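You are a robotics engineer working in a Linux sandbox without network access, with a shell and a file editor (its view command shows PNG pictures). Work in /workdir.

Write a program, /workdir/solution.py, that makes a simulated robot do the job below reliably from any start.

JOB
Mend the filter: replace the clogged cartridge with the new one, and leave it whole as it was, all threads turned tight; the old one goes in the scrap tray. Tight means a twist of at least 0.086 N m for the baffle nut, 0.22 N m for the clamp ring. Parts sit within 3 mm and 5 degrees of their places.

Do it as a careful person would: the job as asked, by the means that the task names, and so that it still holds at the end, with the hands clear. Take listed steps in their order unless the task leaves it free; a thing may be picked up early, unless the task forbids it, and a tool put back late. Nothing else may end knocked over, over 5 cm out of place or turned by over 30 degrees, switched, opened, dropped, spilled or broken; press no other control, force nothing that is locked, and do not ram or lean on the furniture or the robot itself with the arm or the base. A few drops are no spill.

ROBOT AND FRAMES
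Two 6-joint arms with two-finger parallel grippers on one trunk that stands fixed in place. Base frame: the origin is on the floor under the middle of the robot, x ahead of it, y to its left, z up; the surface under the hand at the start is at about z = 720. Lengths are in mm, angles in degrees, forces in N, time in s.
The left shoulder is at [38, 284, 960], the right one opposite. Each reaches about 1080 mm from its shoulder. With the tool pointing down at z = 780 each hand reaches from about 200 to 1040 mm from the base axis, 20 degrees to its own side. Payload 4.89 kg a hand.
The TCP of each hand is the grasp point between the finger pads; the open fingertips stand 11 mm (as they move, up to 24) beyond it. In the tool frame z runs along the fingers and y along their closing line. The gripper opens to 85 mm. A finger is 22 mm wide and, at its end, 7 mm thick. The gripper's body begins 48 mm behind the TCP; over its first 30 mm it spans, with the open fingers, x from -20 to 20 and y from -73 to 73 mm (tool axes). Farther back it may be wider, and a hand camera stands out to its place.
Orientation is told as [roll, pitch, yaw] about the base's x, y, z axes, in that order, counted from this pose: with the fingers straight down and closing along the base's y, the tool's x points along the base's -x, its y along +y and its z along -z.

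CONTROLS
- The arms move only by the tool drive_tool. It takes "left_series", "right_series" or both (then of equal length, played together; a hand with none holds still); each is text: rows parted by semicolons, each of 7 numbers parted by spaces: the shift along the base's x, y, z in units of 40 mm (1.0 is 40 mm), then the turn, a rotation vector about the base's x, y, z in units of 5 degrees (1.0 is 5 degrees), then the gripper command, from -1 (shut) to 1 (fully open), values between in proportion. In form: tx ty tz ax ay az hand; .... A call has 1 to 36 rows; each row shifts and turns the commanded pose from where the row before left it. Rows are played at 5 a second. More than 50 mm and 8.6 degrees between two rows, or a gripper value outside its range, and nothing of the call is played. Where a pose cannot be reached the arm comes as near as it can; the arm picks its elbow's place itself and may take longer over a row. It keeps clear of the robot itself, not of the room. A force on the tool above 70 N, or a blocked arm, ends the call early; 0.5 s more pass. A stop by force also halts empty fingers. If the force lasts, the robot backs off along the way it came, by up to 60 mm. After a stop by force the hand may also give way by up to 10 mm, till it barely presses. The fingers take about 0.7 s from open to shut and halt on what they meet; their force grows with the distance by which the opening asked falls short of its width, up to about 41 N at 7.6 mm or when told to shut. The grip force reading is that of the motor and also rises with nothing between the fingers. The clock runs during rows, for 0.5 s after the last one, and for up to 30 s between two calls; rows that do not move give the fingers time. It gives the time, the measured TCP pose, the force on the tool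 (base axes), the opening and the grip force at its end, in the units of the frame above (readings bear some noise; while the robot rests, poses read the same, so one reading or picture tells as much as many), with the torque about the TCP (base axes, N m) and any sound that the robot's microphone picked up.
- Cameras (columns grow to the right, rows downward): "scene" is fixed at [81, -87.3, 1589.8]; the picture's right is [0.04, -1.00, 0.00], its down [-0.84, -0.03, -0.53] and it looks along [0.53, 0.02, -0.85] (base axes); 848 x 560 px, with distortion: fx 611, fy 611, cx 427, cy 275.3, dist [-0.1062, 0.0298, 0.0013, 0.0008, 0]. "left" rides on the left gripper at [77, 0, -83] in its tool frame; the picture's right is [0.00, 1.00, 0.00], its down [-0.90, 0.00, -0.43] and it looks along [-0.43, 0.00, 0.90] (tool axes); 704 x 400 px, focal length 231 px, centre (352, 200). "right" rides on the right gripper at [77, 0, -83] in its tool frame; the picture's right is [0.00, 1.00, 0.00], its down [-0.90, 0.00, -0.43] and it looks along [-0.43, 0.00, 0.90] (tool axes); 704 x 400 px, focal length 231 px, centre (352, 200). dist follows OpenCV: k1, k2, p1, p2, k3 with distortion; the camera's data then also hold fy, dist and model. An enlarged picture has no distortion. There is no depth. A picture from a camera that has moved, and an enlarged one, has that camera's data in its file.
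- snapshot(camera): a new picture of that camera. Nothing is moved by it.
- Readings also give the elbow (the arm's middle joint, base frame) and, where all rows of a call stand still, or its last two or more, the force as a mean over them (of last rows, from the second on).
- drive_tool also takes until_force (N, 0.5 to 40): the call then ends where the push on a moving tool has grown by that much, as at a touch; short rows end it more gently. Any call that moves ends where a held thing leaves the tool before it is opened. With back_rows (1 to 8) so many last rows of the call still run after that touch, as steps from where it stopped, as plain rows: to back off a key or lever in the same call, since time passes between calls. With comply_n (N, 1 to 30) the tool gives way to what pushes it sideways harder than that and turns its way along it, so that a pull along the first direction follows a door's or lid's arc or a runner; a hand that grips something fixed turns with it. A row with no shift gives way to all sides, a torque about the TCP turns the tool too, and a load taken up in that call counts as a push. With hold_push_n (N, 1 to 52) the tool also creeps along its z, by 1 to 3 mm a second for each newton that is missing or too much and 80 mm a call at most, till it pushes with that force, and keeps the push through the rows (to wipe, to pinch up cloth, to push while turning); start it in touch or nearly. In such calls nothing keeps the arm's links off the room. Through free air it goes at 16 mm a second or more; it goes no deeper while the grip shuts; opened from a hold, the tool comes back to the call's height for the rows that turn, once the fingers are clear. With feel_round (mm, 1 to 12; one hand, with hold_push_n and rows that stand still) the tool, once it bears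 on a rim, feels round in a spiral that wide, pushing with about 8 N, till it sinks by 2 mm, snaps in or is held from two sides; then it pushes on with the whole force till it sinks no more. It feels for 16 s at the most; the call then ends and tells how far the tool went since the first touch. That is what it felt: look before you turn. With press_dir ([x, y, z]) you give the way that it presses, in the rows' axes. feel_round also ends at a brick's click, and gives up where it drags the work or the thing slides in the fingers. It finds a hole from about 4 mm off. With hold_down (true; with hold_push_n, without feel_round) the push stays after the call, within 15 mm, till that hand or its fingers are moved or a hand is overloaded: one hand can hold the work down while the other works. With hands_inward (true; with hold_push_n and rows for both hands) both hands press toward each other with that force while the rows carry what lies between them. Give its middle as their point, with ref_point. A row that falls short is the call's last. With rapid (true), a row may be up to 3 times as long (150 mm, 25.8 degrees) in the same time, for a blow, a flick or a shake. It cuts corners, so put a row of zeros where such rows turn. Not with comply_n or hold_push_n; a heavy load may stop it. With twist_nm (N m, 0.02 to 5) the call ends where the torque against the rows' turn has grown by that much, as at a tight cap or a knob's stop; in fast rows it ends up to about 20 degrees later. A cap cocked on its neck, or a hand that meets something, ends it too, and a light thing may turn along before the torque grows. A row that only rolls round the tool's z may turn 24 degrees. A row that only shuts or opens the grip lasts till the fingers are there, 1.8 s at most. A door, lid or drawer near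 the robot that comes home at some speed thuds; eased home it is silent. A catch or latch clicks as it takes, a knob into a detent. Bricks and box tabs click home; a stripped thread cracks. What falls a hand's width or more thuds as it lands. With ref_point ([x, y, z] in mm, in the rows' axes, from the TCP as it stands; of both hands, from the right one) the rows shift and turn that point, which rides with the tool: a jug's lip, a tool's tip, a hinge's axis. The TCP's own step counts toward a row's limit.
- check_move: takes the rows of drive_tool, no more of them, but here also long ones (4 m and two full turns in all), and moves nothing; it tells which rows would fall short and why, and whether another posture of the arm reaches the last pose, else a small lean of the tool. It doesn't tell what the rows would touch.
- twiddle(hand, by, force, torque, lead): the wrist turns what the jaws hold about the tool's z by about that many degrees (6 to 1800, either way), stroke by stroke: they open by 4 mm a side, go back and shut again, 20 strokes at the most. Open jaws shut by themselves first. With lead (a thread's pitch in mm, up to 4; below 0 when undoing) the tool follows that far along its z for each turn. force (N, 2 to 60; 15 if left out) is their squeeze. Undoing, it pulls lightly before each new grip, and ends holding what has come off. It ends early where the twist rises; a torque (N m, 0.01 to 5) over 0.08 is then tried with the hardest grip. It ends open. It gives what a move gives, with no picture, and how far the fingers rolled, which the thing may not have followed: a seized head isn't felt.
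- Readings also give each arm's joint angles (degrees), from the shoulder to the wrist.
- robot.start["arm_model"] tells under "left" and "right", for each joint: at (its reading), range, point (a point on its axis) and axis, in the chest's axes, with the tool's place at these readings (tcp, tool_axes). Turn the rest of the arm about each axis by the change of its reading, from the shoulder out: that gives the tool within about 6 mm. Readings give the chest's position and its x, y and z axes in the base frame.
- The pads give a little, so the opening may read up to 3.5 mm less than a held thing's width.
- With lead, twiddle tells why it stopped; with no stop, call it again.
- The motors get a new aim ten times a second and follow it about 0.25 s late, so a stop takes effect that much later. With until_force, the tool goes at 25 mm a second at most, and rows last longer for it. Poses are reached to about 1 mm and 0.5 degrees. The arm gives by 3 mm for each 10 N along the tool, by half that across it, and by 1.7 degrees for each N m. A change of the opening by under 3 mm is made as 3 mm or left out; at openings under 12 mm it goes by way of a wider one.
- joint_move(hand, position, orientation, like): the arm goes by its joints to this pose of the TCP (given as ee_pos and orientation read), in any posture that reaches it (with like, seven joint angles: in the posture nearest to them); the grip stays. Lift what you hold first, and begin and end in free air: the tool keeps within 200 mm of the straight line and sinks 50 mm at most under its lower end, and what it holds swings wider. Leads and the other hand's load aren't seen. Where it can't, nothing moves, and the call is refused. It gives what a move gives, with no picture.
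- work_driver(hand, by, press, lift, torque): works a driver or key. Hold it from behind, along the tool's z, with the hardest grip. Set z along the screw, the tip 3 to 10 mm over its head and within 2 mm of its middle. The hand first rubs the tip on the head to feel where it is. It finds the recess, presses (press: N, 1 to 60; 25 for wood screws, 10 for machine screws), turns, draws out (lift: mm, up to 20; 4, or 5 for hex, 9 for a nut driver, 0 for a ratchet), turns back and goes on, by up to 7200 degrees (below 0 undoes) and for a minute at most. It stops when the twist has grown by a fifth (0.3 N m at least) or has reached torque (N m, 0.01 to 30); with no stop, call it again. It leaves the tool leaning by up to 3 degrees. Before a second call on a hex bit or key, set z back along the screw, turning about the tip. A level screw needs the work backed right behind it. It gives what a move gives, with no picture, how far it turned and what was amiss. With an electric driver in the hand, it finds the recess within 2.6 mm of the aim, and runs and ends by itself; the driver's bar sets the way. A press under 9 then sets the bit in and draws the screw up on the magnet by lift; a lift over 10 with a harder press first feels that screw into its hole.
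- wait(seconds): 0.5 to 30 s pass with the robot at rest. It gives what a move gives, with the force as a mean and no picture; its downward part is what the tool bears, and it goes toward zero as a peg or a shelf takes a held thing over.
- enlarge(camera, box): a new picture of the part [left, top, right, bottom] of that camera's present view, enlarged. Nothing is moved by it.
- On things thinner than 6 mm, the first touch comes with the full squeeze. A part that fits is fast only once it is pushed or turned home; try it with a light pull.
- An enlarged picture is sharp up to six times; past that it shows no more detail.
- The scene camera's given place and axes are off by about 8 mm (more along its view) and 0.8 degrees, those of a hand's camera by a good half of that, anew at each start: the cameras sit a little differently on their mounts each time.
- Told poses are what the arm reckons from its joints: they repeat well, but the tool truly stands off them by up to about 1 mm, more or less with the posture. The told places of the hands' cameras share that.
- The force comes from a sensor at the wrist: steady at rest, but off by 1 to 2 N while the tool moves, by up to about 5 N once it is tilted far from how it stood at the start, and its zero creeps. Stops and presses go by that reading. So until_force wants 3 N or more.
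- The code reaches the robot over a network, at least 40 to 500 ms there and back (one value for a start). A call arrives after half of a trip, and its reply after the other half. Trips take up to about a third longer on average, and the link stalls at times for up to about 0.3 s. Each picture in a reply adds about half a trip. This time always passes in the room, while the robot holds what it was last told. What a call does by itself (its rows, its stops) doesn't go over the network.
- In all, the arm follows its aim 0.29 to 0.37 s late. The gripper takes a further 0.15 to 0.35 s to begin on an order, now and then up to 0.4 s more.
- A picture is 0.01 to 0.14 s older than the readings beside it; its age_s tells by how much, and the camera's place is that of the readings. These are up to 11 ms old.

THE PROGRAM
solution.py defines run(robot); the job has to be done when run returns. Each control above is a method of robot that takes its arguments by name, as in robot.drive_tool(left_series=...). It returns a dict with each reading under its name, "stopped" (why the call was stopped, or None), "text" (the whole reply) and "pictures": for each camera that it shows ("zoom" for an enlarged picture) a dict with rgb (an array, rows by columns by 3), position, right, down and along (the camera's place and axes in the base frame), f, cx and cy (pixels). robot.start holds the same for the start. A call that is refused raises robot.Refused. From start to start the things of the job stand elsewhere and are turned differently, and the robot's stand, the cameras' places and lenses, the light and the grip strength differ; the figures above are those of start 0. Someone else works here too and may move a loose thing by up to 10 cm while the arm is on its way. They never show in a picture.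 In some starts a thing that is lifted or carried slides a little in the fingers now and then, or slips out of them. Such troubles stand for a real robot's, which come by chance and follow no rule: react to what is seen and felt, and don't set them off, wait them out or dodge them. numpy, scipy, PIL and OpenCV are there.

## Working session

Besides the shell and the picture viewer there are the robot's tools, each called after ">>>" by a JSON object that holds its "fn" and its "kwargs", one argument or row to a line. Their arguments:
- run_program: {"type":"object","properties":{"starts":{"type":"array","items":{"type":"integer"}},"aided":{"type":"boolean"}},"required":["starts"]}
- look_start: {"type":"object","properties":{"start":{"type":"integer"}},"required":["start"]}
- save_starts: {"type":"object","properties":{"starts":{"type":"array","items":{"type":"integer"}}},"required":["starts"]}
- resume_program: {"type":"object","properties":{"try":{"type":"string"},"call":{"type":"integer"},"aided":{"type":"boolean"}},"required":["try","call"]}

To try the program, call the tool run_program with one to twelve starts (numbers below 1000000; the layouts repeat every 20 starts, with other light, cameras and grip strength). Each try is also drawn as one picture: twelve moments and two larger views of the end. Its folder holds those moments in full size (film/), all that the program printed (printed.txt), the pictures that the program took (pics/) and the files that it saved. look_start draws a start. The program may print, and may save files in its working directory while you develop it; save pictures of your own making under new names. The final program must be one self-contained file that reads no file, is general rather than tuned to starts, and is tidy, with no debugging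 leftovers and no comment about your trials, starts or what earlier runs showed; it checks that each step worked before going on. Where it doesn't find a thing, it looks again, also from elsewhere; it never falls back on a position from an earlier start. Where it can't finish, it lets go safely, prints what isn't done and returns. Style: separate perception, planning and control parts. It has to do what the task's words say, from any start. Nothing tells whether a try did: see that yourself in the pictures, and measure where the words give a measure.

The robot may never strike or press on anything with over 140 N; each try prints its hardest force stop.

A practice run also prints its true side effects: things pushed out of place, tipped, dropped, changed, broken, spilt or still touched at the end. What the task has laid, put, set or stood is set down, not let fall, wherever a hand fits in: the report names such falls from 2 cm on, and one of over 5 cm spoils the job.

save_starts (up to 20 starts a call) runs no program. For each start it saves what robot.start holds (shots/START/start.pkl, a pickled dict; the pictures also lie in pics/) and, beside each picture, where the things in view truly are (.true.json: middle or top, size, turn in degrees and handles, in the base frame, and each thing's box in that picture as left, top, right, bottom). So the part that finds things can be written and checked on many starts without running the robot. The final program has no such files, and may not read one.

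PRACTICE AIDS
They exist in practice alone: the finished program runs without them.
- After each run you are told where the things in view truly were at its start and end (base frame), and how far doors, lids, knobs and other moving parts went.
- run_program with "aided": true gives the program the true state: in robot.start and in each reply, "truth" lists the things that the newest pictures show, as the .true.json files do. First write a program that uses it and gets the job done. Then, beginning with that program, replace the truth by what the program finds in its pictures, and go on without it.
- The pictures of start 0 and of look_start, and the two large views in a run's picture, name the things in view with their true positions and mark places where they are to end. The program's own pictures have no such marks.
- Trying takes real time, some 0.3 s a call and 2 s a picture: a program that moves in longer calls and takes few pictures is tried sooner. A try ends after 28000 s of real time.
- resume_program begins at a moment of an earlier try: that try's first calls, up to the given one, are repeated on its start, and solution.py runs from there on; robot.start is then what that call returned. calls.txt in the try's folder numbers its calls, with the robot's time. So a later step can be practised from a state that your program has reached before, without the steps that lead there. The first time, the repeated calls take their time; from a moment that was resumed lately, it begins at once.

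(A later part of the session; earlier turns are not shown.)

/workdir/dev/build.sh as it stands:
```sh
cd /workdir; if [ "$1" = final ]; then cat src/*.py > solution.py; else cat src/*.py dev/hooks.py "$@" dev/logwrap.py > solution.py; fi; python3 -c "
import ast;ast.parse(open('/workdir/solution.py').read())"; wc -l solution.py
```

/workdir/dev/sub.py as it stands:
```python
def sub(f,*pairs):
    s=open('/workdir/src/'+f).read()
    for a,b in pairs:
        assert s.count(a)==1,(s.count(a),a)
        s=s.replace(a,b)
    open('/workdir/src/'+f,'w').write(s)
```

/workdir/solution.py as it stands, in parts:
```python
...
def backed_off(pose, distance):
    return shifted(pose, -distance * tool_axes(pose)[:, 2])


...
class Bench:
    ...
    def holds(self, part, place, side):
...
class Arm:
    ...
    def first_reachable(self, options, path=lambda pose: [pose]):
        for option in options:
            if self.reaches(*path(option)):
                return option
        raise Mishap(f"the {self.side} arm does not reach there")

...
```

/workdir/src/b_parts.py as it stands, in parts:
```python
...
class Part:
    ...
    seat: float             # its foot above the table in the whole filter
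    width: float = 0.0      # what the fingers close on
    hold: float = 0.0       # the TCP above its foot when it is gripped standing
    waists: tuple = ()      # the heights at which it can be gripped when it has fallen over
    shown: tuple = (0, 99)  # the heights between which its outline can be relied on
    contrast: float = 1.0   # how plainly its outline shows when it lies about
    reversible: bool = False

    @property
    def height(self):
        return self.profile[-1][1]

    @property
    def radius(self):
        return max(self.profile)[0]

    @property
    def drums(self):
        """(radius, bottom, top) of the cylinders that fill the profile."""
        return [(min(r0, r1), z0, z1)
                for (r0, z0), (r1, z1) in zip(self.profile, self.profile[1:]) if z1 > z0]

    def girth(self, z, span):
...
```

```bash
cd /workdir && cat src/f_scout.py
```

```text
# =============================================================================
# Control: looking for things
# =============================================================================

OVERVIEW_HEIGHT = 370.0
OVERVIEW_SHIFTS = ((-130, 0), (60, 0), (-60, -170), (-60, 170), (-260, 0), (120, -150), (120, 150))


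def guard_leads(eyes):
    """Spots on the table over which the guard seems to stand: first as the start
    pictures show it, then as the hands see it from other places."""
    spots = disc_points(np.array([600.0, 0.0, TABLE_HEIGHT]), 600, 4.0)

    def leads(views):
        found = [place for view in views for place in find(
            [view], GUARD, Place(spots + GUARD.seat * UP, UP), STANDING, least=0.35, tries=4)]
        kept = []
        for place in best_first(found):
            if all(level_distance(place.foot, other) > 40 for other in kept):
                kept.append(place.at(-GUARD.seat))
        return kept

    pictures = eyes["left"].arm.robot.start["pictures"].values()
    yield from leads(View(picture, Camera.told(picture), white_of(picture)) for picture in pictures)
    for x, y in product((480, 650), (0, -280, 280)):
        spot = np.array([x, y, TABLE_HEIGHT])
        eye = call_in(eyes, handiest_side([spot]))
        hover_high(eye.arm, spot)
        yield from leads([eye.look_round()])


def call_in(eyes, side):
    """Park the other arm and return this side's camera."""
    for other, eye in eyes.items():
        if other != side:
            eye.arm.park()
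    return eyes[side]


def hover_high(arm, spot, height=OVERVIEW_HEIGHT):
    pose = arm.first_reachable(viewpoints(spot, spot[2] + height, arm.side))
    arm.move(at_height(arm.aim, max(arm.aim[2], spot[2] + 300)), pose)


def calibrate(eye, spot):
    """Look at the guard from round about, which tells both how the camera sits on the
    hand and where the filter is. Return the point on the table under its axis."""
    arm, easy = eye.arm, azimuth(spot - SHOULDERS[eye.arm.side])
    hover_high(arm, spot, 300)
    cameras, poses, tops = [], [], []
    guard = Place(spot + GUARD.seat * UP, UP)
    for distance, yaw, pitch, roll, aside in (
            (180, 0, 0, 0, 0), (60, easy - 110, 0, 0, 0), (50, easy, 0, 0, 0),
            (55, easy + 110, 0, 0, 0), (80, 0, 0, 0, 65), (55, 0, 0, -28, 0),
            (55, 0, 0, 28, 0), (80, 0, 0, 0, -65), (60, 0, -28, 0, 0)):
        top = guard.at(GUARD.height) + [0, aside, 0]
        pose = backed_off(tool_pose(top, yaw, pitch, roll), distance)
        if not arm.reaches(pose):
            continue
        arm.move(pose, turn_speed=60)
        arm.rest(0.2)
        view = eye.look_at_part(GUARD, guard, slack=20)
        found = find([view], GUARD, Place(disc_points(guard.foot, 30, 1.5), UP), UPRIGHT, least=0.6)
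        if found:
            guard = Place(found[0].foot, UP)
            cameras.append(view.camera)
            poses.append(arm.pose)
            tops.append(found[0].at(GUARD.height))
    if len(tops) < 6:
        raise Mishap("the filter was seen from too few sides")
    error, top, misfit = solve_mount(cameras, poses, tops)
    if misfit > 0.8:
        raise Mishap("the views of the filter do not agree")
    eye.error = error
    return top - (GUARD.seat + GUARD.height) * UP


def find_filter(eyes):
    """Find the filter, choose the arm for the job and return that arm's scout."""
    for lead in guard_leads(eyes):
        try:
            eye = call_in(eyes, handiest_side([lead]))
            hover_high(eye.arm, lead - [40, 0, 0])
            view = eye.look_round()
            feet = disc_points(lead + GUARD.seat * UP, 70, 2.5)
            guards = find([view], GUARD, Place(feet, UP), STANDING, least=0.6)
            if not guards:
                continue
            spot = guards[0].at(-GUARD.seat)
            tray = find_tray(view, spot, Bench.RADIUS)
            spares = find([view], NEW, Place(disc_points(spot, Bench.RADIUS, 2.5), UP), STANDING)
            needed = [spot] + [place.foot for place in spares[:1]] + ([tray.middle] if tray else [])
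            eye = call_in(eyes, handiest_side(needed))
            return Scout(eye, Bench(calibrate(eye, spot)))
        except Mishap as mishap:
            print(f"Looking for the filter again: {mishap}")
    raise Failure("the filter was not found")


class Scout:
    """Moves a calibrated hand camera about and keeps the bench up to date."""

    def __init__(self, eye, bench):
        self.eye, self.arm, self.bench = eye, eye.arm, bench
        self.planner = Planner(bench, eye.arm.side)

    def hover(self, point, height, yaw=0.0):
        poses = viewpoints(point, self.bench.axis[2] + height, self.arm.side, yaw)
        self.arm.travel(self.planner, self.arm.first_reachable(poses))

    def _overviews(self):
        """Wide views of the table, first round the filter and then farther out."""
        for shift in OVERVIEW_SHIFTS:
            self.hover(self.bench.axis + [*shift, 0], OVERVIEW_HEIGHT)
            yield self.eye.look_round()

    def survey(self):
        """Map the bare table, and find the tray and the new cartridge."""
        bench, bare = self.bench, False
        spots = bench.grid[~bench.around(bench.axis, 40)]
        for count, view in enumerate(self._overviews(), start=1):
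            bare = bare | bare_table(view, bench.grid)
            bench.ports |= view.has_colour("brass", bench.grid + PORT_HEIGHT * UP)
            bench.tray = find_tray(view, bench.axis, bench.RADIUS) or bench.tray
            for place in find([view], NEW, Place(spots, UP), STANDING, least=0.6)[:1]:
                bench.places[NEW] = place
            if count >= 2 and bench.tray and NEW in bench.places:
                bench.set_ground(bare)
                return
        raise Failure(f"the {NEW.name if bench.tray else 'scrap tray'} was not found")

    def locate_tray(self):
        bench = self.bench
        self.hover(bench.tray.middle + [50, 0, 0], 220)
        for view in chain([self.eye.look_round()], self._overviews()):
            tray = find_tray(view, bench.tray.middle, bench.RADIUS)
            if tray:
                bench.tray = tray
                return
        raise Failure("the scrap tray was not found")

    def glance(self, part, least=0.6):
        """From where the hand is: the part upright near its last place, or None."""
        bench, last = self.bench, self.bench.places[part]
        view = self.eye.look_at_part(part, last, slack=20)
        if bench.on_filter(last):
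            feet, spread = stacked(bench.seat(part).foot, range(-2, 14)), ON_AXIS
        else:
            feet, spread = bench.ground_under(disc_points(last.foot, 50, 1.5)), STANDING
        return next(iter(find([view], part, Place(feet, UP), spread, least=least)), None)

    def locate(self, part):
        """Find the part where it was left or else wherever it has got to."""
        last, place = self.bench.places[part], None
        if last.tilt < 5:
            self.hover(last.foot, last.at(part.height)[2] - self.bench.axis[2] + 65)
            place = self.glance(part)
        place = place or self._inspect(part, last)
        if part is BOWL:
            place = place or self._bowl_in_guard()
        place = place or self._search(part, last)
        self.bench.places[part] = facing_hand(part, place, tool_pose(place.foot))
        return self.bench.places[part]

    def _find_loose(self, views, part, region, least, tries):
        least *= part.contrast
        return best_first(place for guesses in self.bench.resting_places(part, region)
                          for place in find(views, part, guesses, FREE, least=least, tries=tries)
                          if self.bench.may_rest(part, place))

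    def _inspect(self, part, lead):
        """The part in any attitude near the lead, as seen from two sides, or None."""
        middle, views = lead.at(part.height / 2), []
        for yaw in self.planner.viewing_yaw(part, middle) + np.array([-50, 50]):
            self.hover(middle, middle[2] - self.bench.axis[2] + 135, yaw)
            views.append(self.eye.look_at_part(part, lead, slack=45))
        found = self._find_loose(views, part, self.bench.around(middle, 45), least=0.53, tries=4)
        return next(iter(found), None)

    def _search(self, part, last):
        """Look round the last place, then all over the table, and follow up the leads."""
        self.hover(last.foot, 260)
        unsearched = self.bench.around(self.bench.axis, Bench.RADIUS)
        for view in chain([self.eye.look_round()], self._overviews()):
            for lead in self._find_loose([view], part, unsearched, least=0.44, tries=6):
                middle = lead.at(part.height / 2)
                if unsearched[self.bench.around(middle, 3)].any():
                    unsearched &= ~self.bench.around(middle, 28)
                    place = self._inspect(part, lead)
                    if place:
                        return place
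        raise Failure(f"the {part.name} was not found")

    def check_grasp(self):
        """See how the held part sits in the fingers now: slid at most, or else swung too."""
        arm, part = self.arm, self.arm.grasp.part
        expected, axes = arm.grasp.place(arm.pose), tool_axes(arm.pose)
        slides = disc_points(np.zeros(3), 15, 1.2) @ axes.T[[0, 2, 1]]
        middles = expected.at(part.height / 2) + slides
        view = self.eye.look_at_part(part, expected)

        def fits(model, swings, least):
            turns = Rotation.from_rotvec(np.outer(swings, axes[:, 1]), degrees=True)
            guesses = centred(part, middles, turns.apply(expected.axis))
            return find([view], model, guesses, IN_FINGERS, axes, least)

        found = fits(replace(part, colours={}), [0], 0.55) or fits(part, range(-18, 19, 3), 0.42)
        if not found or arm.opening < arm.grasp.width - 4:
            raise Mishap(f"the {part.name} is not in the fingers as it should be")
        arm.grasp = Grasp.of(part, found[0], arm.pose)

    def ring_rise(self):
        """How far over its seat the clamp ring stands."""
        seat = self.bench.seat(RING)
        view = self.eye.look_at(seat.at(20), RING.radius + 16)
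        feet = stacked(disc_points(seat.foot, 1.5, 1.0), range(-1, 13))
        found = find([view], RING, Place(feet, UP), ON_AXIS, least=0.42)
        if not found:
            raise Mishap("the clamp ring is not seen on the filter")
        return found[0].foot[2] - seat.foot[2]

    def _nipple_shows(self, foot, rises):
        """Whether the bowl's drain nipple is seen, were the bowl at any rise over the foot."""
        feet = stacked(foot, rises)
        view = self.eye.look_at(feet[-1] + NIPPLE.height * UP, 20)
        return colour_score(view, NIPPLE, Place(feet, UP)).max() > 0.6

    def bowl_has_risen(self):
        return self._nipple_shows(self.bench.places[BOWL].foot, range(5, 15))

    def _bowl_in_guard(self):
        """The bowl's place if it has come along inside the guard, or None."""
        foot = self.locate(GUARD).foot
        return Place(foot, UP) if self._nipple_shows(foot, range(-4, 2)) else None
```

```bash
cd /workdir && cat src/g_job.py
```

```text
# =============================================================================
# Control: the job
# =============================================================================

class Fitter:
    """Carries the parts and turns the threads, checking each step."""

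    ATTEMPTS = 14

    def __init__(self, scout):
        self.scout, self.arm = scout, scout.arm
        self.bench, self.planner = scout.bench, scout.planner

    def _persist(self, attempt, complaint):
        """Repeat an attempt till it reports that its work is done."""
        for _ in range(self.ATTEMPTS):
            try:
                if attempt():
                    return
            except Mishap as mishap:
                print(f"Trying again: {mishap}")
                self.let_go()
        raise Failure(complaint)

    def let_go(self):
        """Leave the hand empty and in free air; what it still carries is set down."""
        arm, bench = self.arm, self.bench
        with suppress(Mishap):
            arm.rest()
        if arm.grasp and arm.opening > 3:
            with suppress(Mishap):
                poses = self.planner.release_poses(arm.grasp, Goal.ASIDE)
                arm.travel(self.planner, shifted(arm.first_reachable(poses), 60 * UP))
            with suppress(Mishap):
                arm.feel(at_height(arm.aim, bench.axis[2]))
            bench.places[arm.grasp.part] = arm.grasp.place(arm.pose)
        arm.grasp = None
        with suppress(Mishap):
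            if arm.asked_opening < arm.opening - 2:
                arm.set_fingers(arm.opening + 14)
            arm.move(backed_off(arm.aim, 55), speed=60)
            arm.set_fingers(FULL_OPENING)

    # ---- carrying ----

    def bring(self, part, goal):
        """Get the part to its goal from wherever it is, and see that it is there."""
        def attempt():
            if goal is Goal.TRAY:
                self.scout.locate_tray()
            place = self.scout.locate(part)
            if self.bench.fulfils(part, goal):
                return True
            if part is BOWL and self.bench.bowl_is_covered:
                self.bring(GUARD, Goal.ASIDE)
                return False
            self._pick(part, place)
            straight = abs(self.arm.grasp.lean) < 15
            self._put(goal if straight or goal is Goal.TRAY else Goal.ASIDE)
            return False

        self._persist(attempt, f"the {part.name} is not {goal.value}")

    def _grip(self, part):
        self.arm.set_fingers(0)
        if self.arm.opening < min(part.width, part.height) - 4:
            raise Mishap(f"the fingers did not close on the {part.name}")

    def _expect_unmoved(self, part, place):
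        if place.tilt < 2 and abs(self.arm.pose[4]) < 5:
            seen = self.scout.glance(part, least=0.42)
            if seen is None or level_distance(seen.at(part.height), place.at(part.height)) > 3:
                raise Mishap(f"the {part.name} is no longer where it was")

    def _pick(self, part, place):
        arm, on_filter = self.arm, self.bench.on_filter(place)
        if part is NUT and on_filter and abs(self.bench.rise(NUT)) < NUT_THREAD.travel + 2:
            self._unscrew(NUT_THREAD, max(self.bench.rise(NUT), 0))
            arm.grasp = Grasp(NUT, NUT.hold * UP, -UP)
            return
        standoff = max(part.height - part.hold, 0) + 38
        hold = arm.first_reachable(self.planner.holds(part, place),
                                   lambda hold: [backed_off(hold.pose, standoff + 20), hold.pose])
        pose, arm.asked_opening = hold.pose, hold.opening
        arm.travel(self.planner, backed_off(pose, standoff))
        self._expect_unmoved(part, place)
        if arm.feel(pose) and np.linalg.norm((arm.pose - pose)[:3]) > 3:
            self.bench.note_snag(arm.pose, arm.opening)
            raise Mishap(f"the fingers met something on the way to the {part.name}")
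        if not on_filter:
            self._expect_unmoved(part, place)
        self._grip(part)
        self.bench.snags.clear()
        grasp = Grasp.expected(part, place, arm.pose)
        way_out = place.axis if on_filter and place.tilt < 60 else UP
        if part is GUARD and self.bench.bowl_is_covered and place.tilt < 10:
            self._ease_guard_off()
        elif arm.feel(shifted(arm.aim, 10 * way_out), force=12):
            raise Mishap(f"the {part.name} does not come up")
        arm.grasp = grasp

    def _ease_guard_off(self):
        """The bowl tends to cling inside the guard. Work the guard from side to side while
        the bowl is still held by its seat, till the drain nipple stays behind."""
        arm, gripped = self.arm, self.arm.aim
        low = shifted(gripped, 3 * UP)
        for round_number in range(8):
            arm.move(low, speed=25, bound=True)
            for yaw in 35 * round_number + np.array([0, 90, 180, 270]):
                arm.move(shifted(low, 3 * heading(yaw)), bound=True)
            arm.move(low, shifted(gripped, 9 * UP), speed=25, bound=True)
            if arm.feel(shifted(gripped, 13 * UP), force=8):
                arm.feel(gripped)
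                self.let_go()
                self.undo(RING_THREAD)
                raise Mishap("the clamp ring had caught in its thread")
            if not self.scout.bowl_has_risen():
                return
        arm.feel(gripped)
        raise Mishap("the bowl sticks in its guard")

    def _put(self, goal):
        arm, bench, part = self.arm, self.bench, self.arm.grasp.part
        threaded = part is NUT and goal is Goal.SEAT
        best_yaw = self.planner.stroke_middles(NUT_THREAD)[0] + 90 if threaded else 0.0
        headroom = self.planner.headroom(part, goal) * UP

        def plan():
            return arm.first_reachable(self.planner.release_poses(arm.grasp, goal, best_yaw),
                                       lambda pose: [shifted(pose, headroom + 15 * UP), pose])

        arm.travel(self.planner, shifted(plan(), headroom))
        self.scout.check_grasp()
        pose = plan()
        arm.travel(self.planner, shifted(pose, headroom))
        arm.settle(shifted(pose, headroom))
        if threaded:
            pose = shifted(pose, NUT_THREAD.travel * UP)
        self._lower(pose)
        bench.places[part] = arm.grasp.place(arm.pose)
        arm.grasp = None
        if threaded:
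            self._stroke_down(NUT_THREAD, self._stroke_ends(NUT_THREAD)[0], NUT_THREAD.wanted)
            bench.places[NUT] = Place(bench.seat(NUT).at(NUT_THREAD.travel), UP)
        else:
            arm.move(shifted(arm.aim, 0.4 * UP), bound=True)
            arm.set_fingers(arm.opening + 14)
        arm.move(backed_off(arm.aim, max(part.height - part.hold, 0) + 38), speed=70)
        arm.asked_opening = FULL_OPENING

    def _lower(self, pose):
        """Lower the held part till it bears, and make sure that it has come all the way."""
        arm = self.arm
        wanted = arm.grasp.place(pose).foot[2]
        for force in (5, 10):
            met = arm.pose[2] > pose[2] + 5 and arm.feel(shifted(pose, 4 * UP), force=force)
            met = met or arm.feel(shifted(pose, -7 * UP), speed=8, force=force, bound=True)
            if arm.grasp.place(arm.pose).foot[2] > wanted + 2.2:
                self.scout.check_grasp()
            if met and arm.grasp.place(arm.pose).foot[2] <= wanted + 2.2:
                return
        raise Mishap(f"the {arm.grasp.part.name} did not come to rest where it should")

    # ---- threads ----

    def _stroke_ends(self, thread):
        """The clockwise and the anticlockwise end of the hand's sweep."""
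        def path(middle):
            return [self.planner.thread_pose(thread, middle + side * (thread.sweep / 2 + 4))
                    for side in (1, -1)]

        middle = self.arm.first_reachable(self.planner.stroke_middles(thread), path)
        return middle - thread.sweep / 2, middle + thread.sweep / 2

    def _come_in(self, thread, yaw, rise):
        pose = self.planner.thread_pose(thread, yaw, rise)
        self.arm.asked_opening = thread.opening
        self.arm.travel(self.planner, backed_off(pose, thread.standoff))
        if self.arm.feel(pose, force=8):
            raise Mishap(f"the fingers met something on the way to the {thread.part.name}")

    def _draw_back(self, thread):
        self.arm.move(backed_off(self.arm.aim, thread.standoff), speed=70)

    def _swing_to(self, thread, yaw, rise):
        """Take the open fingers round the part to a new hold."""
        pose = self.planner.thread_pose(thread, yaw, rise)
        self.arm.move(*self.planner.helix(pose, self.arm.aim[5], 0)[-2::-1], pose, turn_speed=90)
        self.arm.settle(pose)

    def _unscrew(self, thread, rise):
        """Undo the thread under a light pull till the part comes off in the fingers."""
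        arm, (start, end) = self.arm, self._stroke_ends(thread)
        self._come_in(thread, start, rise)
        for _ in range(2 * thread.strokes):
            self._grip(thread.part)
            turn = self.planner.helix(shifted(arm.aim, 1.5 * UP), end, thread.lead)
            turned_height = arm.pose[2] + thread.gain
            arm.move(*turn, shifted(turn[-1], 2 * UP), turn_speed=1.4 * thread.speed, bound=True)
            if arm.pose[2] > turned_height + 2 and not arm.feel(shifted(arm.aim, 5 * UP), force=8):
                return
            rise = min(rise + thread.gain, thread.travel)
            arm.set_fingers(thread.opening)
            self._swing_to(thread, start, rise)
        raise Mishap(f"the {thread.part.name} does not come off")

    def _stroke_down(self, thread, end, felt):
        """Turn the gripped part clockwise and open the fingers. Return whether the stroke
        was cut short by a rise in twist."""
        stopped = self.arm.move(*self.planner.helix(self.arm.aim, end, thread.lead),
                                turn_speed=thread.speed, bound=True, twist_nm=felt)
        self.arm.set_fingers(thread.opening)
        return stopped

    def _twist(self):
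        """The torque on the hand about the filter's axis, N m."""
        lever = (self.arm.pose[:3] - self.bench.axis) / 1000
        return (self.arm.torque + np.cross(lever, self.arm.force))[2]

    def _tighten(self, thread):
        """Turn the part on in small steps. Return whether it bore enough twist, as told by
        how far the reading falls when the fingers open."""
        arm, twists = self.arm, [self._twist()]
        self._grip(thread.part)
        while len(twists) < 22 and np.mean(twists[-2:]) - twists[0] < thread.wanted:
            arm.move(*self.planner.helix(arm.aim, arm.aim[5] - 3, thread.lead), bound=True)
            twists.append(self._twist())
        arm.set_fingers(thread.opening)
        twist = np.mean(twists[-2:]) - self._twist()
        print(f"The {thread.part.name} took a twist of {twist:.2f} N m.")
        return twist >= 1.4 * thread.tight

    def _screw_down(self, thread, rise):
        """Turn the part clockwise till it is tight. The torque reading drifts as the hand
        sweeps, so each stop is put to the proof, and a false one raises the mark."""
        arm, (end, start) = self.arm, self._stroke_ends(thread)
        felt = thread.felt
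        self._come_in(thread, start, rise)
        for _ in range(2 * thread.strokes):
            self._grip(thread.part)
            arm.feel(self.planner.thread_pose(thread, start, -1), speed=8, force=3.5, bound=True)
            stopped = self._stroke_down(thread, end, felt)
            rise = max(rise - thread.lead * (start - arm.aim[5]) / 360, 0)
            if stopped:
                self._swing_to(thread, (start + end) / 2 + 25, rise)
                if self._tighten(thread):
                    self._draw_back(thread)
                    return
                felt = min(felt + thread.felt / 4, 2 * thread.felt)
            self._swing_to(thread, start, rise)
        raise Mishap(f"the thread of the {thread.part.name} does not take")

    def _rise(self, thread):
        """See how far over its seat the part stands on its thread."""
        if thread.part is NUT:
            self.bring(NUT, Goal.SEAT)
            return np.clip(self.bench.rise(NUT), 0, thread.travel)
        pose = self.planner.thread_pose(thread, np.mean(self._stroke_ends(thread)))
        self.arm.travel(self.planner, backed_off(pose, thread.standoff))
        return np.clip(self.scout.ring_rise(), 0, thread.travel)

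    def undo(self, thread):
        """Undo the part and leave it lying loose on its thread."""
        arm = self.arm

        def attempt():
            self._unscrew(thread, self._rise(thread))
            arm.feel(shifted(arm.aim, -11 * UP), speed=10, force=4, bound=True)
            arm.set_fingers(thread.opening)
            self._draw_back(thread)
            return self._rise(thread) > thread.travel / 2

        self._persist(attempt, f"the {thread.part.name} is not undone")

    def fasten(self, thread):
        """Screw the part tight; if it binds short of its seat, undo it and start afresh."""
        def attempt():
            self._screw_down(thread, self._rise(thread))
            if self._rise(thread) < 0.4 * thread.travel:
                return True
            self.undo(thread)
            return False

        self._persist(attempt, f"the {thread.part.name} is not tight")

    def stand_clear(self):
        with suppress(Mishap):
            self.scout.hover(self.bench.axis - [80, 0, 0], 300)


STEPS = (
    ("find the tray and the new cartridge", lambda fitter: fitter.scout.survey()),
    ("undo the clamp ring", lambda fitter: fitter.undo(RING_THREAD)),
    ("take off the guard with the ring", lambda fitter: fitter.bring(GUARD, Goal.ASIDE)),
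    ("take off the bowl", lambda fitter: fitter.bring(BOWL, Goal.ASIDE)),
    ("take off the baffle nut", lambda fitter: fitter.bring(NUT, Goal.ASIDE)),
    ("put the clogged cartridge in the tray", lambda fitter: fitter.bring(OLD, Goal.TRAY)),
    ("fit the new cartridge", lambda fitter: fitter.bring(NEW, Goal.SEAT)),
    ("fit and tighten the baffle nut", lambda fitter: fitter.fasten(NUT_THREAD)),
    ("fit the bowl", lambda fitter: fitter.bring(BOWL, Goal.SEAT)),
    ("fit the guard with the ring", lambda fitter: fitter.bring(GUARD, Goal.SEAT)),
    ("tighten the clamp ring", lambda fitter: fitter.fasten(RING_THREAD)),
    ("see that the scrap is still in the tray", lambda fitter: fitter.bring(OLD, Goal.TRAY)),
)


def run(robot):
    fitter, left_to_do = None, list(STEPS)
    try:
        fitter = Fitter(find_filter({side: Eye(Arm(robot, side)) for side in SHOULDERS}))
        for _, step in STEPS:
            step(fitter)
            left_to_do.pop(0)
        print("The filter is mended.")
    except Failure as failure:
        print(f"Stopped: {failure}. Not done: {'; '.join(name for name, _ in left_to_do)}.")
        if fitter:
            fitter.let_go()
    if fitter:
        fitter.stand_clear()
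```

```bash
cd /workdir && cat dev/sub.py && python3 - <<'E'
exec(open('dev/sub.py').read())
sub('b_parts.py',('''    @property
    def drums(self):''','''    @property
    def standoff(self):
        """How far back along the tool from its hold the fingers are well clear of it."""
        return max(self.height - self.hold, 0) + 38

    @property
    def drums(self):'''))
sub('g_job.py',('''        standoff = max(part.height - part.hold, 0) + 38
        hold = arm.first_reachable(self.planner.holds(part, place),
                                   lambda hold: [backed_off(hold.pose, standoff + 20), hold.pose])
''','''        hold = arm.first_reachable(
            self.planner.holds(part, place),
            lambda hold: [backed_off(hold.pose, part.standoff + 20), hold.pose])
'''),('backed_off(pose, standoff))','backed_off(pose, part.standoff))'),
('backed_off(arm.aim, max(part.height - part.hold, 0) + 38), speed=70','backed_off(arm.aim, part.standoff), speed=70'))
E
sh dev/build.sh; python3 -m pyflakes solution.py 2>&1 | head; cat dev/s.sh
```

```text
def sub(f,*pairs):
    s=open('/workdir/src/'+f).read()
    for a,b in pairs:
        assert s.count(a)==1,(s.count(a),a)
        s=s.replace(a,b)
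    open('/workdir/src/'+f,'w').write(s)
1781 solution.py
python3.13: No module named pyflakes
cd /workdir; for d in runs/$1_start*; do f=$d/log.txt; [ -f $f ] || f=$d/printed.txt; echo "${d#runs/}: $(grep -E "Trying|Stopped|took a|_search|again|Error|mended|SLIP" $f | sed 's/^\[[0-9]* p[0-9]* [0-9]*s\] //; s/The [a-z]* \(.*\) took a twist of \(.*\) N m\./\1 \2/; s/Trying again: //; s/The filter is mended./OK/; s/stopped in row.*hand): //; s/; the commanded.*//; s/\. Not done.*//' | cut -c1-70 | tr '\n' '|' | cut -c1-${2:-420})"; done
```

>>> {"fn": "run_program", "kwargs": {
  "starts": [115,116,117,118,119,120,121,122,123,124,125,126],
  "aided": true
}}

```text
start 115: the program ran to its end; ended at 1022 s after 533 calls; force stops 0; side effects: none; picture: runs/030_start115/film.png
truly, at the start (base frame, mm): new cartridge middle [449.0, -56.0, 736.0], turned -150.0 degrees; filter bowl middle [583.0, -18.0, 804.0], turned -135.0 degrees; bowl guard middle [583.0, -18.0, 802.0], turned -135.0 degrees; clamp ring middle [583.0, -18.0, 766.0], turned -135.0 degrees; clogged cartridge middle [583.0, -18.0, 787.0], turned -135.0 degrees; scrap tray top [707.0, 63.0, 724.0], turned -135.0 degrees; air filter leaflet middle [882.0, -138.0, 853.0], turned -139.0 degrees; panel switch middle [727.0, 284.0, 733.0], turned -140.0 degrees; dimmer knob middle [747.0, 174.0, 728.0], turned -135.0 degrees; scrap tray middle [707.0, 63.0, 732.0], turned -135.0 degrees
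truly, at the end (base frame, mm): new cartridge middle [583.0, -18.0, 787.0], turned -149.0 degrees; filter bowl middle [583.0, -17.0, 804.0], turned -135.0 degrees; bowl guard middle [583.0, -17.0, 802.0], turned -135.0 degrees; clamp ring middle [583.0, -18.0, 766.0], turned 87.0 degrees; clogged cartridge middle [708.0, 62.0, 740.0], turned -135.0 degrees; scrap tray top [707.0, 63.0, 724.0], turned -135.0 degrees; scrap tray middle [707.0, 63.0, 732.0], turned -135.0 degrees; dimmer knob middle [747.0, 174.0, 728.0], turned -135.0 degrees; dimmer module middle [808.0, 108.0, 740.0], turned -129.0 degrees; air filter leaflet middle [882.0, -138.0, 853.0], turned -139.0 degrees

start 116: the program ran to its end; ended at 969 s after 556 calls; force stops 0; side effects: none; picture: runs/030_start116/film.png
truly, at the start (base frame, mm): new cartridge middle [667.0, -123.0, 736.0], turned -119.0 degrees; filter bowl middle [625.0, 0.0, 804.0], turned -90.0 degrees; bowl guard middle [625.0, 0.0, 802.0], turned -90.0 degrees; clamp ring middle [625.0, 0.0, 766.0], turned -90.0 degrees; clogged cartridge middle [625.0, 0.0, 787.0], turned -90.0 degrees; scrap tray top [655.0, 145.0, 724.0], turned -90.0 degrees; panel switch middle [513.0, 315.0, 733.0], turned -95.0 degrees; dimmer knob middle [605.0, 252.0, 728.0], turned -90.0 degrees; opal cover middle [582.0, 375.0, 727.0], turned -87.0 degrees; driver box middle [515.0, 410.0, 735.0], turned -86.0 degrees; opal cover middle [640.0, 375.0, 727.0], turned -92.0 degrees; dimmer module middle [695.0, 248.0, 740.0], turned -84.0 degrees; light bar middle [698.0, 375.0, 731.0], turned -92.0 degrees; scrap tray middle [655.0, 145.0, 732.0], turned -90.0 degrees
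truly, at the end (base frame, mm): new cartridge middle [625.0, 0.0, 787.0], turned -118.0 degrees; filter bowl middle [626.0, 0.0, 804.0], turned -90.0 degrees; bowl guard middle [625.0, 0.0, 802.0], turned -90.0 degrees; clamp ring middle [625.0, 0.0, 766.0], turned -113.0 degrees; clogged cartridge middle [655.0, 144.0, 740.0], turned -90.0 degrees; scrap tray top [655.0, 145.0, 724.0], turned -90.0 degrees; scrap tray middle [655.0, 145.0, 732.0], turned -90.0 degrees; dimmer knob middle [605.0, 252.0, 728.0], turned -90.0 degrees; dimmer module middle [695.0, 248.0, 740.0], turned -84.0 degrees; panel switch middle [513.0, 315.0, 733.0], turned -95.0 degrees; air filter leaflet middle [934.0, 61.0, 853.0], turned -93.0 degrees

start 117: the program ran to its end; ended at 954 s after 507 calls; force stops 0; side effects: none; picture: runs/030_start117/film.png
truly, at the start (base frame, mm): new cartridge middle [497.0, -28.0, 736.0], turned 78.0 degrees; filter bowl middle [654.0, -89.0, 804.0], turned -135.0 degrees; bowl guard middle [654.0, -89.0, 802.0], turned -135.0 degrees; clamp ring middle [654.0, -89.0, 766.0], turned -135.0 degrees; clogged cartridge middle [654.0, -89.0, 787.0], turned -135.0 degrees; scrap tray top [778.0, -7.0, 724.0], turned -135.0 degrees; panel switch middle [798.0, 213.0, 733.0], turned -140.0 degrees; scrap tray middle [778.0, -7.0, 732.0], turned -135.0 degrees; dimmer knob middle [818.0, 104.0, 728.0], turned -135.0 degrees
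truly, at the end (base frame, mm): new cartridge middle [654.0, -89.0, 787.0], turned 78.0 degrees; filter bowl middle [655.0, -88.0, 804.0], turned -136.0 degrees; bowl guard middle [654.0, -88.0, 802.0], turned -135.0 degrees; clamp ring middle [654.0, -89.0, 766.0], turned -152.0 degrees; clogged cartridge middle [777.0, -8.0, 740.0], turned -136.0 degrees; scrap tray top [778.0, -7.0, 724.0], turned -135.0 degrees; scrap tray middle [778.0, -7.0, 732.0], turned -135.0 degrees; dimmer knob middle [818.0, 104.0, 728.0], turned -135.0 degrees; air filter leaflet middle [931.0, -206.0, 853.0], turned -137.0 degrees; dimmer module middle [879.0, 37.0, 740.0], turned -129.0 degrees

start 118: the program ran to its end; ended at 1167 s after 638 calls; force stops 0; side effects: none; picture: runs/030_start118/film.png
truly, at the start (base frame, mm): new cartridge middle [719.0, -99.0, 736.0], turned 85.0 degrees; filter bowl middle [625.0, 0.0, 804.0], turned -90.0 degrees; bowl guard middle [625.0, 0.0, 802.0], turned -90.0 degrees; clamp ring middle [625.0, 0.0, 766.0], turned -90.0 degrees; clogged cartridge middle [625.0, 0.0, 787.0], turned -90.0 degrees; scrap tray top [655.0, 145.0, 724.0], turned -90.0 degrees; dimmer module middle [695.0, 248.0, 740.0], turned -84.0 degrees; dimmer knob middle [605.0, 252.0, 728.0], turned -90.0 degrees; scrap tray middle [655.0, 145.0, 732.0], turned -90.0 degrees; opal cover middle [640.0, 375.0, 727.0], turned -92.0 degrees; light bar middle [698.0, 375.0, 731.0], turned -92.0 degrees; panel switch middle [513.0, 315.0, 733.0], turned -95.0 degrees; opal cover middle [582.0, 375.0, 727.0], turned -87.0 degrees; air filter leaflet middle [914.0, 178.0, 853.0], turned -90.0 degrees; light bar middle [750.0, 375.0, 731.0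], turned -88.0 degrees; driver box middle [515.0, 410.0, 735.0], turned -86.0 degrees
truly, at the end (base frame, mm): new cartridge middle [625.0, 0.0, 787.0], turned 108.0 degrees; filter bowl middle [625.0, 0.0, 804.0], turned -89.0 degrees; bowl guard middle [625.0, 0.0, 802.0], turned -89.0 degrees; clamp ring middle [625.0, 0.0, 766.0], turned 9.0 degrees; clogged cartridge middle [654.0, 145.0, 740.0], turned -90.0 degrees; scrap tray top [655.0, 145.0, 724.0], turned -90.0 degrees; scrap tray middle [655.0, 145.0, 732.0], turned -90.0 degrees; dimmer knob middle [605.0, 252.0, 728.0], turned -90.0 degrees; dimmer module middle [695.0, 248.0, 740.0], turned -84.0 degrees; panel switch middle [513.0, 315.0, 733.0], turned -95.0 degrees

start 119: the program ran to its end; ended at 917 s after 517 calls; force stops 0; side effects: none; picture: runs/030_start119/film.png
truly, at the start (base frame, mm): new cartridge middle [688.0, -70.0, 736.0], turned -175.0 degrees; filter bowl middle [625.0, 50.0, 804.0], turned -90.0 degrees; bowl guard middle [625.0, 50.0, 802.0], turned -90.0 degrees; baffle nut middle [625.0, 50.0, 812.0], turned -90.0 degrees; clamp ring middle [625.0, 50.0, 766.0], turned -90.0 degrees; clogged cartridge middle [625.0, 50.0, 787.0], turned -90.0 degrees; scrap tray top [655.0, 195.0, 724.0], turned -90.0 degrees; panel switch middle [513.0, 365.0, 733.0], turned -95.0 degrees; dimmer knob middle [605.0, 302.0, 728.0], turned -90.0 degrees; driver box middle [515.0, 460.0, 735.0], turned -86.0 degrees; opal cover middle [582.0, 425.0, 727.0], turned -87.0 degrees; opal cover middle [640.0, 425.0, 727.0], turned -92.0 degrees; scrap tray middle [655.0, 195.0, 732.0], turned -90.0 degrees; dimmer module middle [695.0, 298.0, 740.0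], turned -84.0 degrees; light bar middle [698.0, 425.0, 731.0], turned -92.0 degrees
truly, at the end (base frame, mm): new cartridge middle [625.0, 50.0, 787.0], turned -175.0 degrees; filter bowl middle [625.0, 50.0, 804.0], turned -90.0 degrees; bowl guard middle [625.0, 50.0, 802.0], turned -90.0 degrees; baffle nut middle [625.0, 50.0, 812.0], turned 65.0 degrees; clamp ring middle [625.0, 50.0, 766.0], turned 11.0 degrees; clogged cartridge middle [655.0, 195.0, 740.0], turned -89.0 degrees; scrap tray top [655.0, 195.0, 724.0], turned -90.0 degrees; scrap tray middle [655.0, 195.0, 732.0], turned -90.0 degrees; dimmer knob middle [605.0, 302.0, 728.0], turned -90.0 degrees; dimmer module middle [695.0, 298.0, 740.0], turned -84.0 degrees; panel switch middle [513.0, 365.0, 733.0], turned -95.0 degrees

start 120: the program ran to its end; ended at 1007 s after 511 calls; force stops 0; side effects: none; picture: runs/030_start120/film.png
truly, at the start (base frame, mm): new cartridge middle [434.0, -23.0, 736.0], turned -64.0 degrees; filter bowl middle [583.0, -89.0, 804.0], turned -135.0 degrees; bowl guard middle [583.0, -89.0, 802.0], turned -135.0 degrees; baffle nut middle [583.0, -89.0, 812.0], turned -135.0 degrees; clamp ring middle [583.0, -89.0, 766.0], turned -135.0 degrees; clogged cartridge middle [583.0, -89.0, 787.0], turned -135.0 degrees; scrap tray top [707.0, -7.0, 724.0], turned -135.0 degrees; panel switch middle [727.0, 213.0, 733.0], turned -140.0 degrees; dimmer knob middle [747.0, 104.0, 728.0], turned -135.0 degrees; air filter leaflet middle [868.0, -243.0, 853.0], turned -122.0 degrees; driver box middle [796.0, 279.0, 735.0], turned -131.0 degrees; opal cover middle [818.0, 207.0, 727.0], turned -132.0 degrees; scrap tray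 middle [707.0, -7.0, 732.0], turned -135.0 degrees; dimmer module middle [808.0, 37.0, 740.0], turned -129.0 degrees; opal cover middle [859.0, 166.0, 727.0], turned -137.0 degrees; light bar middle [900.0, 125.0, 731.0], turned -137.0 degrees
truly, at the end (base frame, mm): new cartridge middle [583.0, -89.0, 787.0], turned -64.0 degrees; filter bowl middle [583.0, -88.0, 804.0], turned -135.0 degrees; bowl guard middle [583.0, -88.0, 802.0], turned -135.0 degrees; baffle nut middle [583.0, -89.0, 812.0], turned 28.0 degrees; clamp ring middle [583.0, -89.0, 766.0], turned -31.0 degrees; clogged cartridge middle [706.0, -8.0, 740.0], turned -135.0 degrees; scrap tray top [707.0, -7.0, 724.0], turned -135.0 degrees; scrap tray middle [707.0, -7.0, 732.0], turned -135.0 degrees; dimmer knob middle [747.0, 104.0, 728.0], turned -135.0 degrees; dimmer module middle [808.0, 37.0, 740.0], turned -129.0 degrees; air filter leaflet middle [868.0, -243.0, 853.0], turned -122.0 degrees

start 121: the program ran to its end; ended at 944 s after 518 calls; force stops 0; side effects: none; picture: runs/030_start121/film.png
truly, at the start (base frame, mm): new cartridge middle [468.0, 34.0, 736.0], turned 109.0 degrees; filter bowl middle [583.0, -89.0, 804.0], turned -135.0 degrees; bowl guard middle [583.0, -89.0, 802.0], turned -135.0 degrees; baffle nut middle [583.0, -89.0, 812.0], turned -135.0 degrees; clamp ring middle [583.0, -89.0, 766.0], turned -135.0 degrees; clogged cartridge middle [583.0, -89.0, 787.0], turned -135.0 degrees; scrap tray top [707.0, -7.0, 724.0], turned -135.0 degrees; panel switch middle [727.0, 213.0, 733.0], turned -140.0 degrees; dimmer knob middle [747.0, 104.0, 728.0], turned -135.0 degrees; driver box middle [796.0, 279.0, 735.0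], turned -131.0 degrees; opal cover middle [818.0, 207.0, 727.0], turned -132.0 degrees; opal cover middle [859.0, 166.0, 727.0], turned -137.0 degrees; dimmer module middle [808.0, 37.0, 740.0], turned -129.0 degrees; scrap tray middle [707.0, -7.0, 732.0], turned -135.0 degrees; light bar middle [900.0, 125.0, 731.0], turned -137.0 degrees; light bar middle [937.0, 88.0, 731.0], turned -133.0 degrees
truly, at the end (base frame, mm): new cartridge middle [468.0, 34.0, 736.0], turned 109.0 degrees; filter bowl middle [444.0, -68.0, 760.0], turned -140.0 degrees; bowl guard middle [653.0, -168.0, 755.0], turned -134.0 degrees; baffle nut middle [578.0, 42.0, 728.0], turned -132.0 degrees; clamp ring middle [653.0, -168.0, 728.0], turned -134.0 degrees; clogged cartridge middle [583.0, -89.0, 787.0], turned -135.0 degrees; scrap tray top [707.0, -7.0, 724.0], turned -135.0 degrees; scrap tray middle [707.0, -7.0, 732.0], turned -135.0 degrees; dimmer knob middle [747.0, 104.0, 728.0], turned -135.0 degrees; dimmer module middle [808.0, 37.0, 740.0], turned -129.0 degrees

start 122: the program ran to its end; ended at 1014 s after 510 calls; force stops 0; side effects: none; picture: runs/030_start122/film.png
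truly, at the start (base frame, mm): new cartridge middle [818.0, -86.0, 736.0], turned 50.0 degrees; filter bowl middle [725.0, 0.0, 804.0], turned -90.0 degrees; bowl guard middle [725.0, 0.0, 802.0], turned -90.0 degrees; clamp ring middle [725.0, 0.0, 766.0], turned -90.0 degrees; clogged cartridge middle [725.0, 0.0, 787.0], turned -90.0 degrees; scrap tray top [755.0, 145.0, 724.0], turned -90.0 degrees; panel switch middle [613.0, 315.0, 733.0], turned -95.0 degrees; dimmer knob middle [705.0, 252.0, 728.0], turned -90.0 degrees; driver box middle [615.0, 410.0, 735.0], turned -86.0 degrees; scrap tray middle [755.0, 145.0, 732.0], turned -90.0 degrees; opal cover middle [682.0, 375.0, 727.0], turned -87.0 degrees
truly, at the end (base frame, mm): filter bowl middle [725.0, 0.0, 804.0], turned -91.0 degrees; bowl guard middle [725.0, 0.0, 802.0], turned -90.0 degrees; clamp ring middle [725.0, 0.0, 766.0], turned -105.0 degrees; clogged cartridge middle [735.0, 144.0, 740.0], turned -90.0 degrees; scrap tray top [755.0, 145.0, 724.0], turned -90.0 degrees; scrap tray middle [755.0, 145.0, 732.0], turned -90.0 degrees; dimmer knob middle [705.0, 252.0, 728.0], turned -90.0 degrees; dimmer module middle [795.0, 248.0, 740.0], turned -84.0 degrees; panel switch middle [613.0, 315.0, 733.0], turned -95.0 degrees

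start 123: the program ran to its end; ended at 927 s after 495 calls; force stops 0; side effects: none; picture: runs/030_start123/film.png
truly, at the start (base frame, mm): new cartridge middle [689.0, -159.0, 736.0], turned -70.0 degrees; filter bowl middle [583.0, -18.0, 804.0], turned -135.0 degrees; bowl guard middle [583.0, -18.0, 802.0], turned -135.0 degrees; clamp ring middle [583.0, -18.0, 766.0], turned -135.0 degrees; clogged cartridge middle [583.0, -18.0, 787.0], turned -135.0 degrees; scrap tray top [707.0, 63.0, 724.0], turned -135.0 degrees; panel switch middle [727.0, 284.0, 733.0], turned -140.0 degrees; dimmer knob middle [747.0, 174.0, 728.0], turned -135.0 degrees; driver box middle [796.0, 350.0, 735.0], turned -131.0 degrees; opal cover middle [818.0, 278.0, 727.0], turned -132.0 degrees; scrap tray middle [707.0, 63.0, 732.0], turned -135.0 degrees; dimmer module middle [808.0, 108.0, 740.0], turned -129.0 degrees; opal cover middle [859.0, 237.0, 727.0], turned -137.0 degrees; light bar middle [900.0, 196.0, 731.0], turned -137.0 degrees; air filter leaflet middle [870.0, -184.0, 853.0], turned -131.0 degrees; light bar middle [937.0, 159.0, 731.0], turned -133.0 degrees
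truly, at the end (base frame, mm): new cartridge middle [584.0, -18.0, 787.0], turned -70.0 degrees; filter bowl middle [584.0, -18.0, 804.0], turned -136.0 degrees; bowl guard middle [584.0, -18.0, 802.0], turned -136.0 degrees; clamp ring middle [583.0, -18.0, 766.0], turned -150.0 degrees; clogged cartridge middle [707.0, 63.0, 740.0], turned -135.0 degrees; scrap tray top [707.0, 64.0, 724.0], turned -135.0 degrees; scrap tray middle [707.0, 64.0, 732.0], turned -135.0 degrees; dimmer knob middle [747.0, 174.0, 728.0], turned -135.0 degrees; dimmer module middle [808.0, 108.0, 740.0], turned -129.0 degrees

start 124: the program ran to its end; ended at 1014 s after 507 calls; force stops 0; side effects: none; picture: runs/030_start124/film.png
truly, at the start (base frame, mm): new cartridge middle [624.0, -96.0, 736.0], turned 156.0 degrees; filter bowl middle [583.0, -18.0, 804.0], turned -135.0 degrees; bowl guard middle [583.0, -18.0, 802.0], turned -135.0 degrees; clamp ring middle [583.0, -18.0, 766.0], turned -135.0 degrees; clogged cartridge middle [583.0, -18.0, 787.0], turned -135.0 degrees; scrap tray top [707.0, 63.0, 724.0], turned -135.0 degrees; panel switch middle [727.0, 284.0, 733.0], turned -140.0 degrees; dimmer knob middle [747.0, 174.0, 728.0], turned -135.0 degrees; scrap tray middle [707.0, 63.0, 732.0], turned -135.0 degrees; air filter leaflet middle [818.0, -176.0, 853.0], turned -123.0 degrees; driver box middle [796.0, 350.0, 735.0], turned -131.0 degrees; opal cover middle [818.0, 278.0, 727.0], turned -132.0 degrees; dimmer module middle [808.0, 108.0, 740.0], turned -129.0 degrees
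truly, at the end (base frame, mm): new cartridge middle [583.0, -18.0, 787.0], turned 157.0 degrees; filter bowl middle [584.0, -18.0, 804.0], turned -135.0 degrees; bowl guard middle [584.0, -18.0, 802.0], turned -135.0 degrees; clamp ring middle [583.0, -18.0, 766.0], turned -152.0 degrees; clogged cartridge middle [707.0, 62.0, 740.0], turned -135.0 degrees; scrap tray top [707.0, 63.0, 724.0], turned -135.0 degrees; scrap tray middle [707.0, 63.0, 732.0], turned -135.0 degrees; air filter leaflet middle [818.0, -176.0, 853.0], turned -123.0 degrees; dimmer knob middle [747.0, 174.0, 728.0], turned -135.0 degrees; dimmer module middle [808.0, 108.0, 740.0], turned -129.0 degrees

start 125: the program ran to its end; ended at 963 s after 520 calls; force stops 0; side effects: none; picture: runs/030_start125/film.png
truly, at the start (base frame, mm): new cartridge middle [643.0, -69.0, 736.0], turned -68.0 degrees; filter bowl middle [583.0, -18.0, 804.0], turned -135.0 degrees; bowl guard middle [583.0, -18.0, 802.0], turned -135.0 degrees; baffle nut middle [583.0, -18.0, 812.0], turned -135.0 degrees; clamp ring middle [583.0, -18.0, 766.0], turned -135.0 degrees; clogged cartridge middle [583.0, -18.0, 787.0], turned -135.0 degrees; scrap tray top [707.0, 63.0, 724.0], turned -135.0 degrees; panel switch middle [727.0, 284.0, 733.0], turned -140.0 degrees; air filter leaflet middle [933.0, -137.0, 853.0], turned -136.0 degrees; dimmer knob middle [747.0, 174.0, 728.0], turned -135.0 degrees; driver box middle [796.0, 350.0, 735.0], turned -131.0 degrees; opal cover middle [818.0, 278.0, 727.0], turned -132.0 degrees; scrap tray middle [707.0, 63.0, 732.0], turned -135.0 degrees; opal cover middle [859.0, 237.0, 727.0], turned -137.0 degrees; dimmer module middle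 [808.0, 108.0, 740.0], turned -129.0 degrees
truly, at the end (base frame, mm): new cartridge middle [583.0, -18.0, 787.0], turned -71.0 degrees; filter bowl middle [584.0, -18.0, 804.0], turned -135.0 degrees; bowl guard middle [584.0, -18.0, 802.0], turned -134.0 degrees; clamp ring middle [583.0, -18.0, 766.0], turned -153.0 degrees; clogged cartridge middle [707.0, 62.0, 740.0], turned -135.0 degrees; scrap tray top [707.0, 63.0, 724.0], turned -135.0 degrees; scrap tray middle [707.0, 63.0, 732.0], turned -135.0 degrees; dimmer knob middle [747.0, 174.0, 728.0], turned -135.0 degrees; dimmer module middle [808.0, 108.0, 740.0], turned -129.0 degrees

start 126: the program ran to its end; ended at 963 s after 520 calls; force stops 0; side effects: none; picture: runs/030_start126/film.png
truly, at the start (base frame, mm): new cartridge middle [682.0, -102.0, 736.0], turned -112.0 degrees; filter bowl middle [625.0, 0.0, 804.0], turned -90.0 degrees; bowl guard middle [625.0, 0.0, 802.0], turned -90.0 degrees; baffle nut middle [625.0, 0.0, 812.0], turned -90.0 degrees; clamp ring middle [625.0, 0.0, 766.0], turned -90.0 degrees; clogged cartridge middle [625.0, 0.0, 787.0], turned -90.0 degrees; scrap tray top [655.0, 145.0, 724.0], turned -90.0 degrees; dimmer knob middle [605.0, 252.0, 728.0], turned -90.0 degrees; panel switch middle [513.0, 315.0, 733.0], turned -95.0 degrees; scrap tray middle [655.0, 145.0, 732.0], turned -90.0 degrees; dimmer module middle [695.0, 248.0, 740.0], turned -84.0 degrees; opal cover middle [582.0, 375.0, 727.0], turned -87.0 degrees; opal cover middle [640.0, 375.0, 727.0], turned -92.0 degrees; driver box middle [515.0, 410.0, 735.0], turned -86.0 degrees; air filter leaflet middle [851.0, 69.0, 853.0], turned -91.0 degrees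; light bar middle [698.0, 375.0, 731.0], turned -92.0 degrees
truly, at the end (base frame, mm): new cartridge middle [625.0, 0.0, 787.0], turned -112.0 degrees; filter bowl middle [625.0, 0.0, 804.0], turned -90.0 degrees; bowl guard middle [625.0, 0.0, 802.0], turned -90.0 degrees; baffle nut middle [625.0, 0.0, 812.0], turned 67.0 degrees; clamp ring middle [625.0, 0.0, 766.0], turned -95.0 degrees; clogged cartridge middle [656.0, 144.0, 740.0], turned -90.0 degrees; scrap tray top [655.0, 145.0, 724.0], turned -90.0 degrees; scrap tray middle [655.0, 145.0, 732.0], turned -90.0 degrees; air filter leaflet middle [851.0, 69.0, 853.0], turned -91.0 degrees; dimmer knob middle [605.0, 252.0, 728.0], turned -90.0 degrees; dimmer module middle [695.0, 248.0, 740.0], turned -84.0 degrees; panel switch middle [513.0, 315.0, 733.0], turned -95.0 degrees
```

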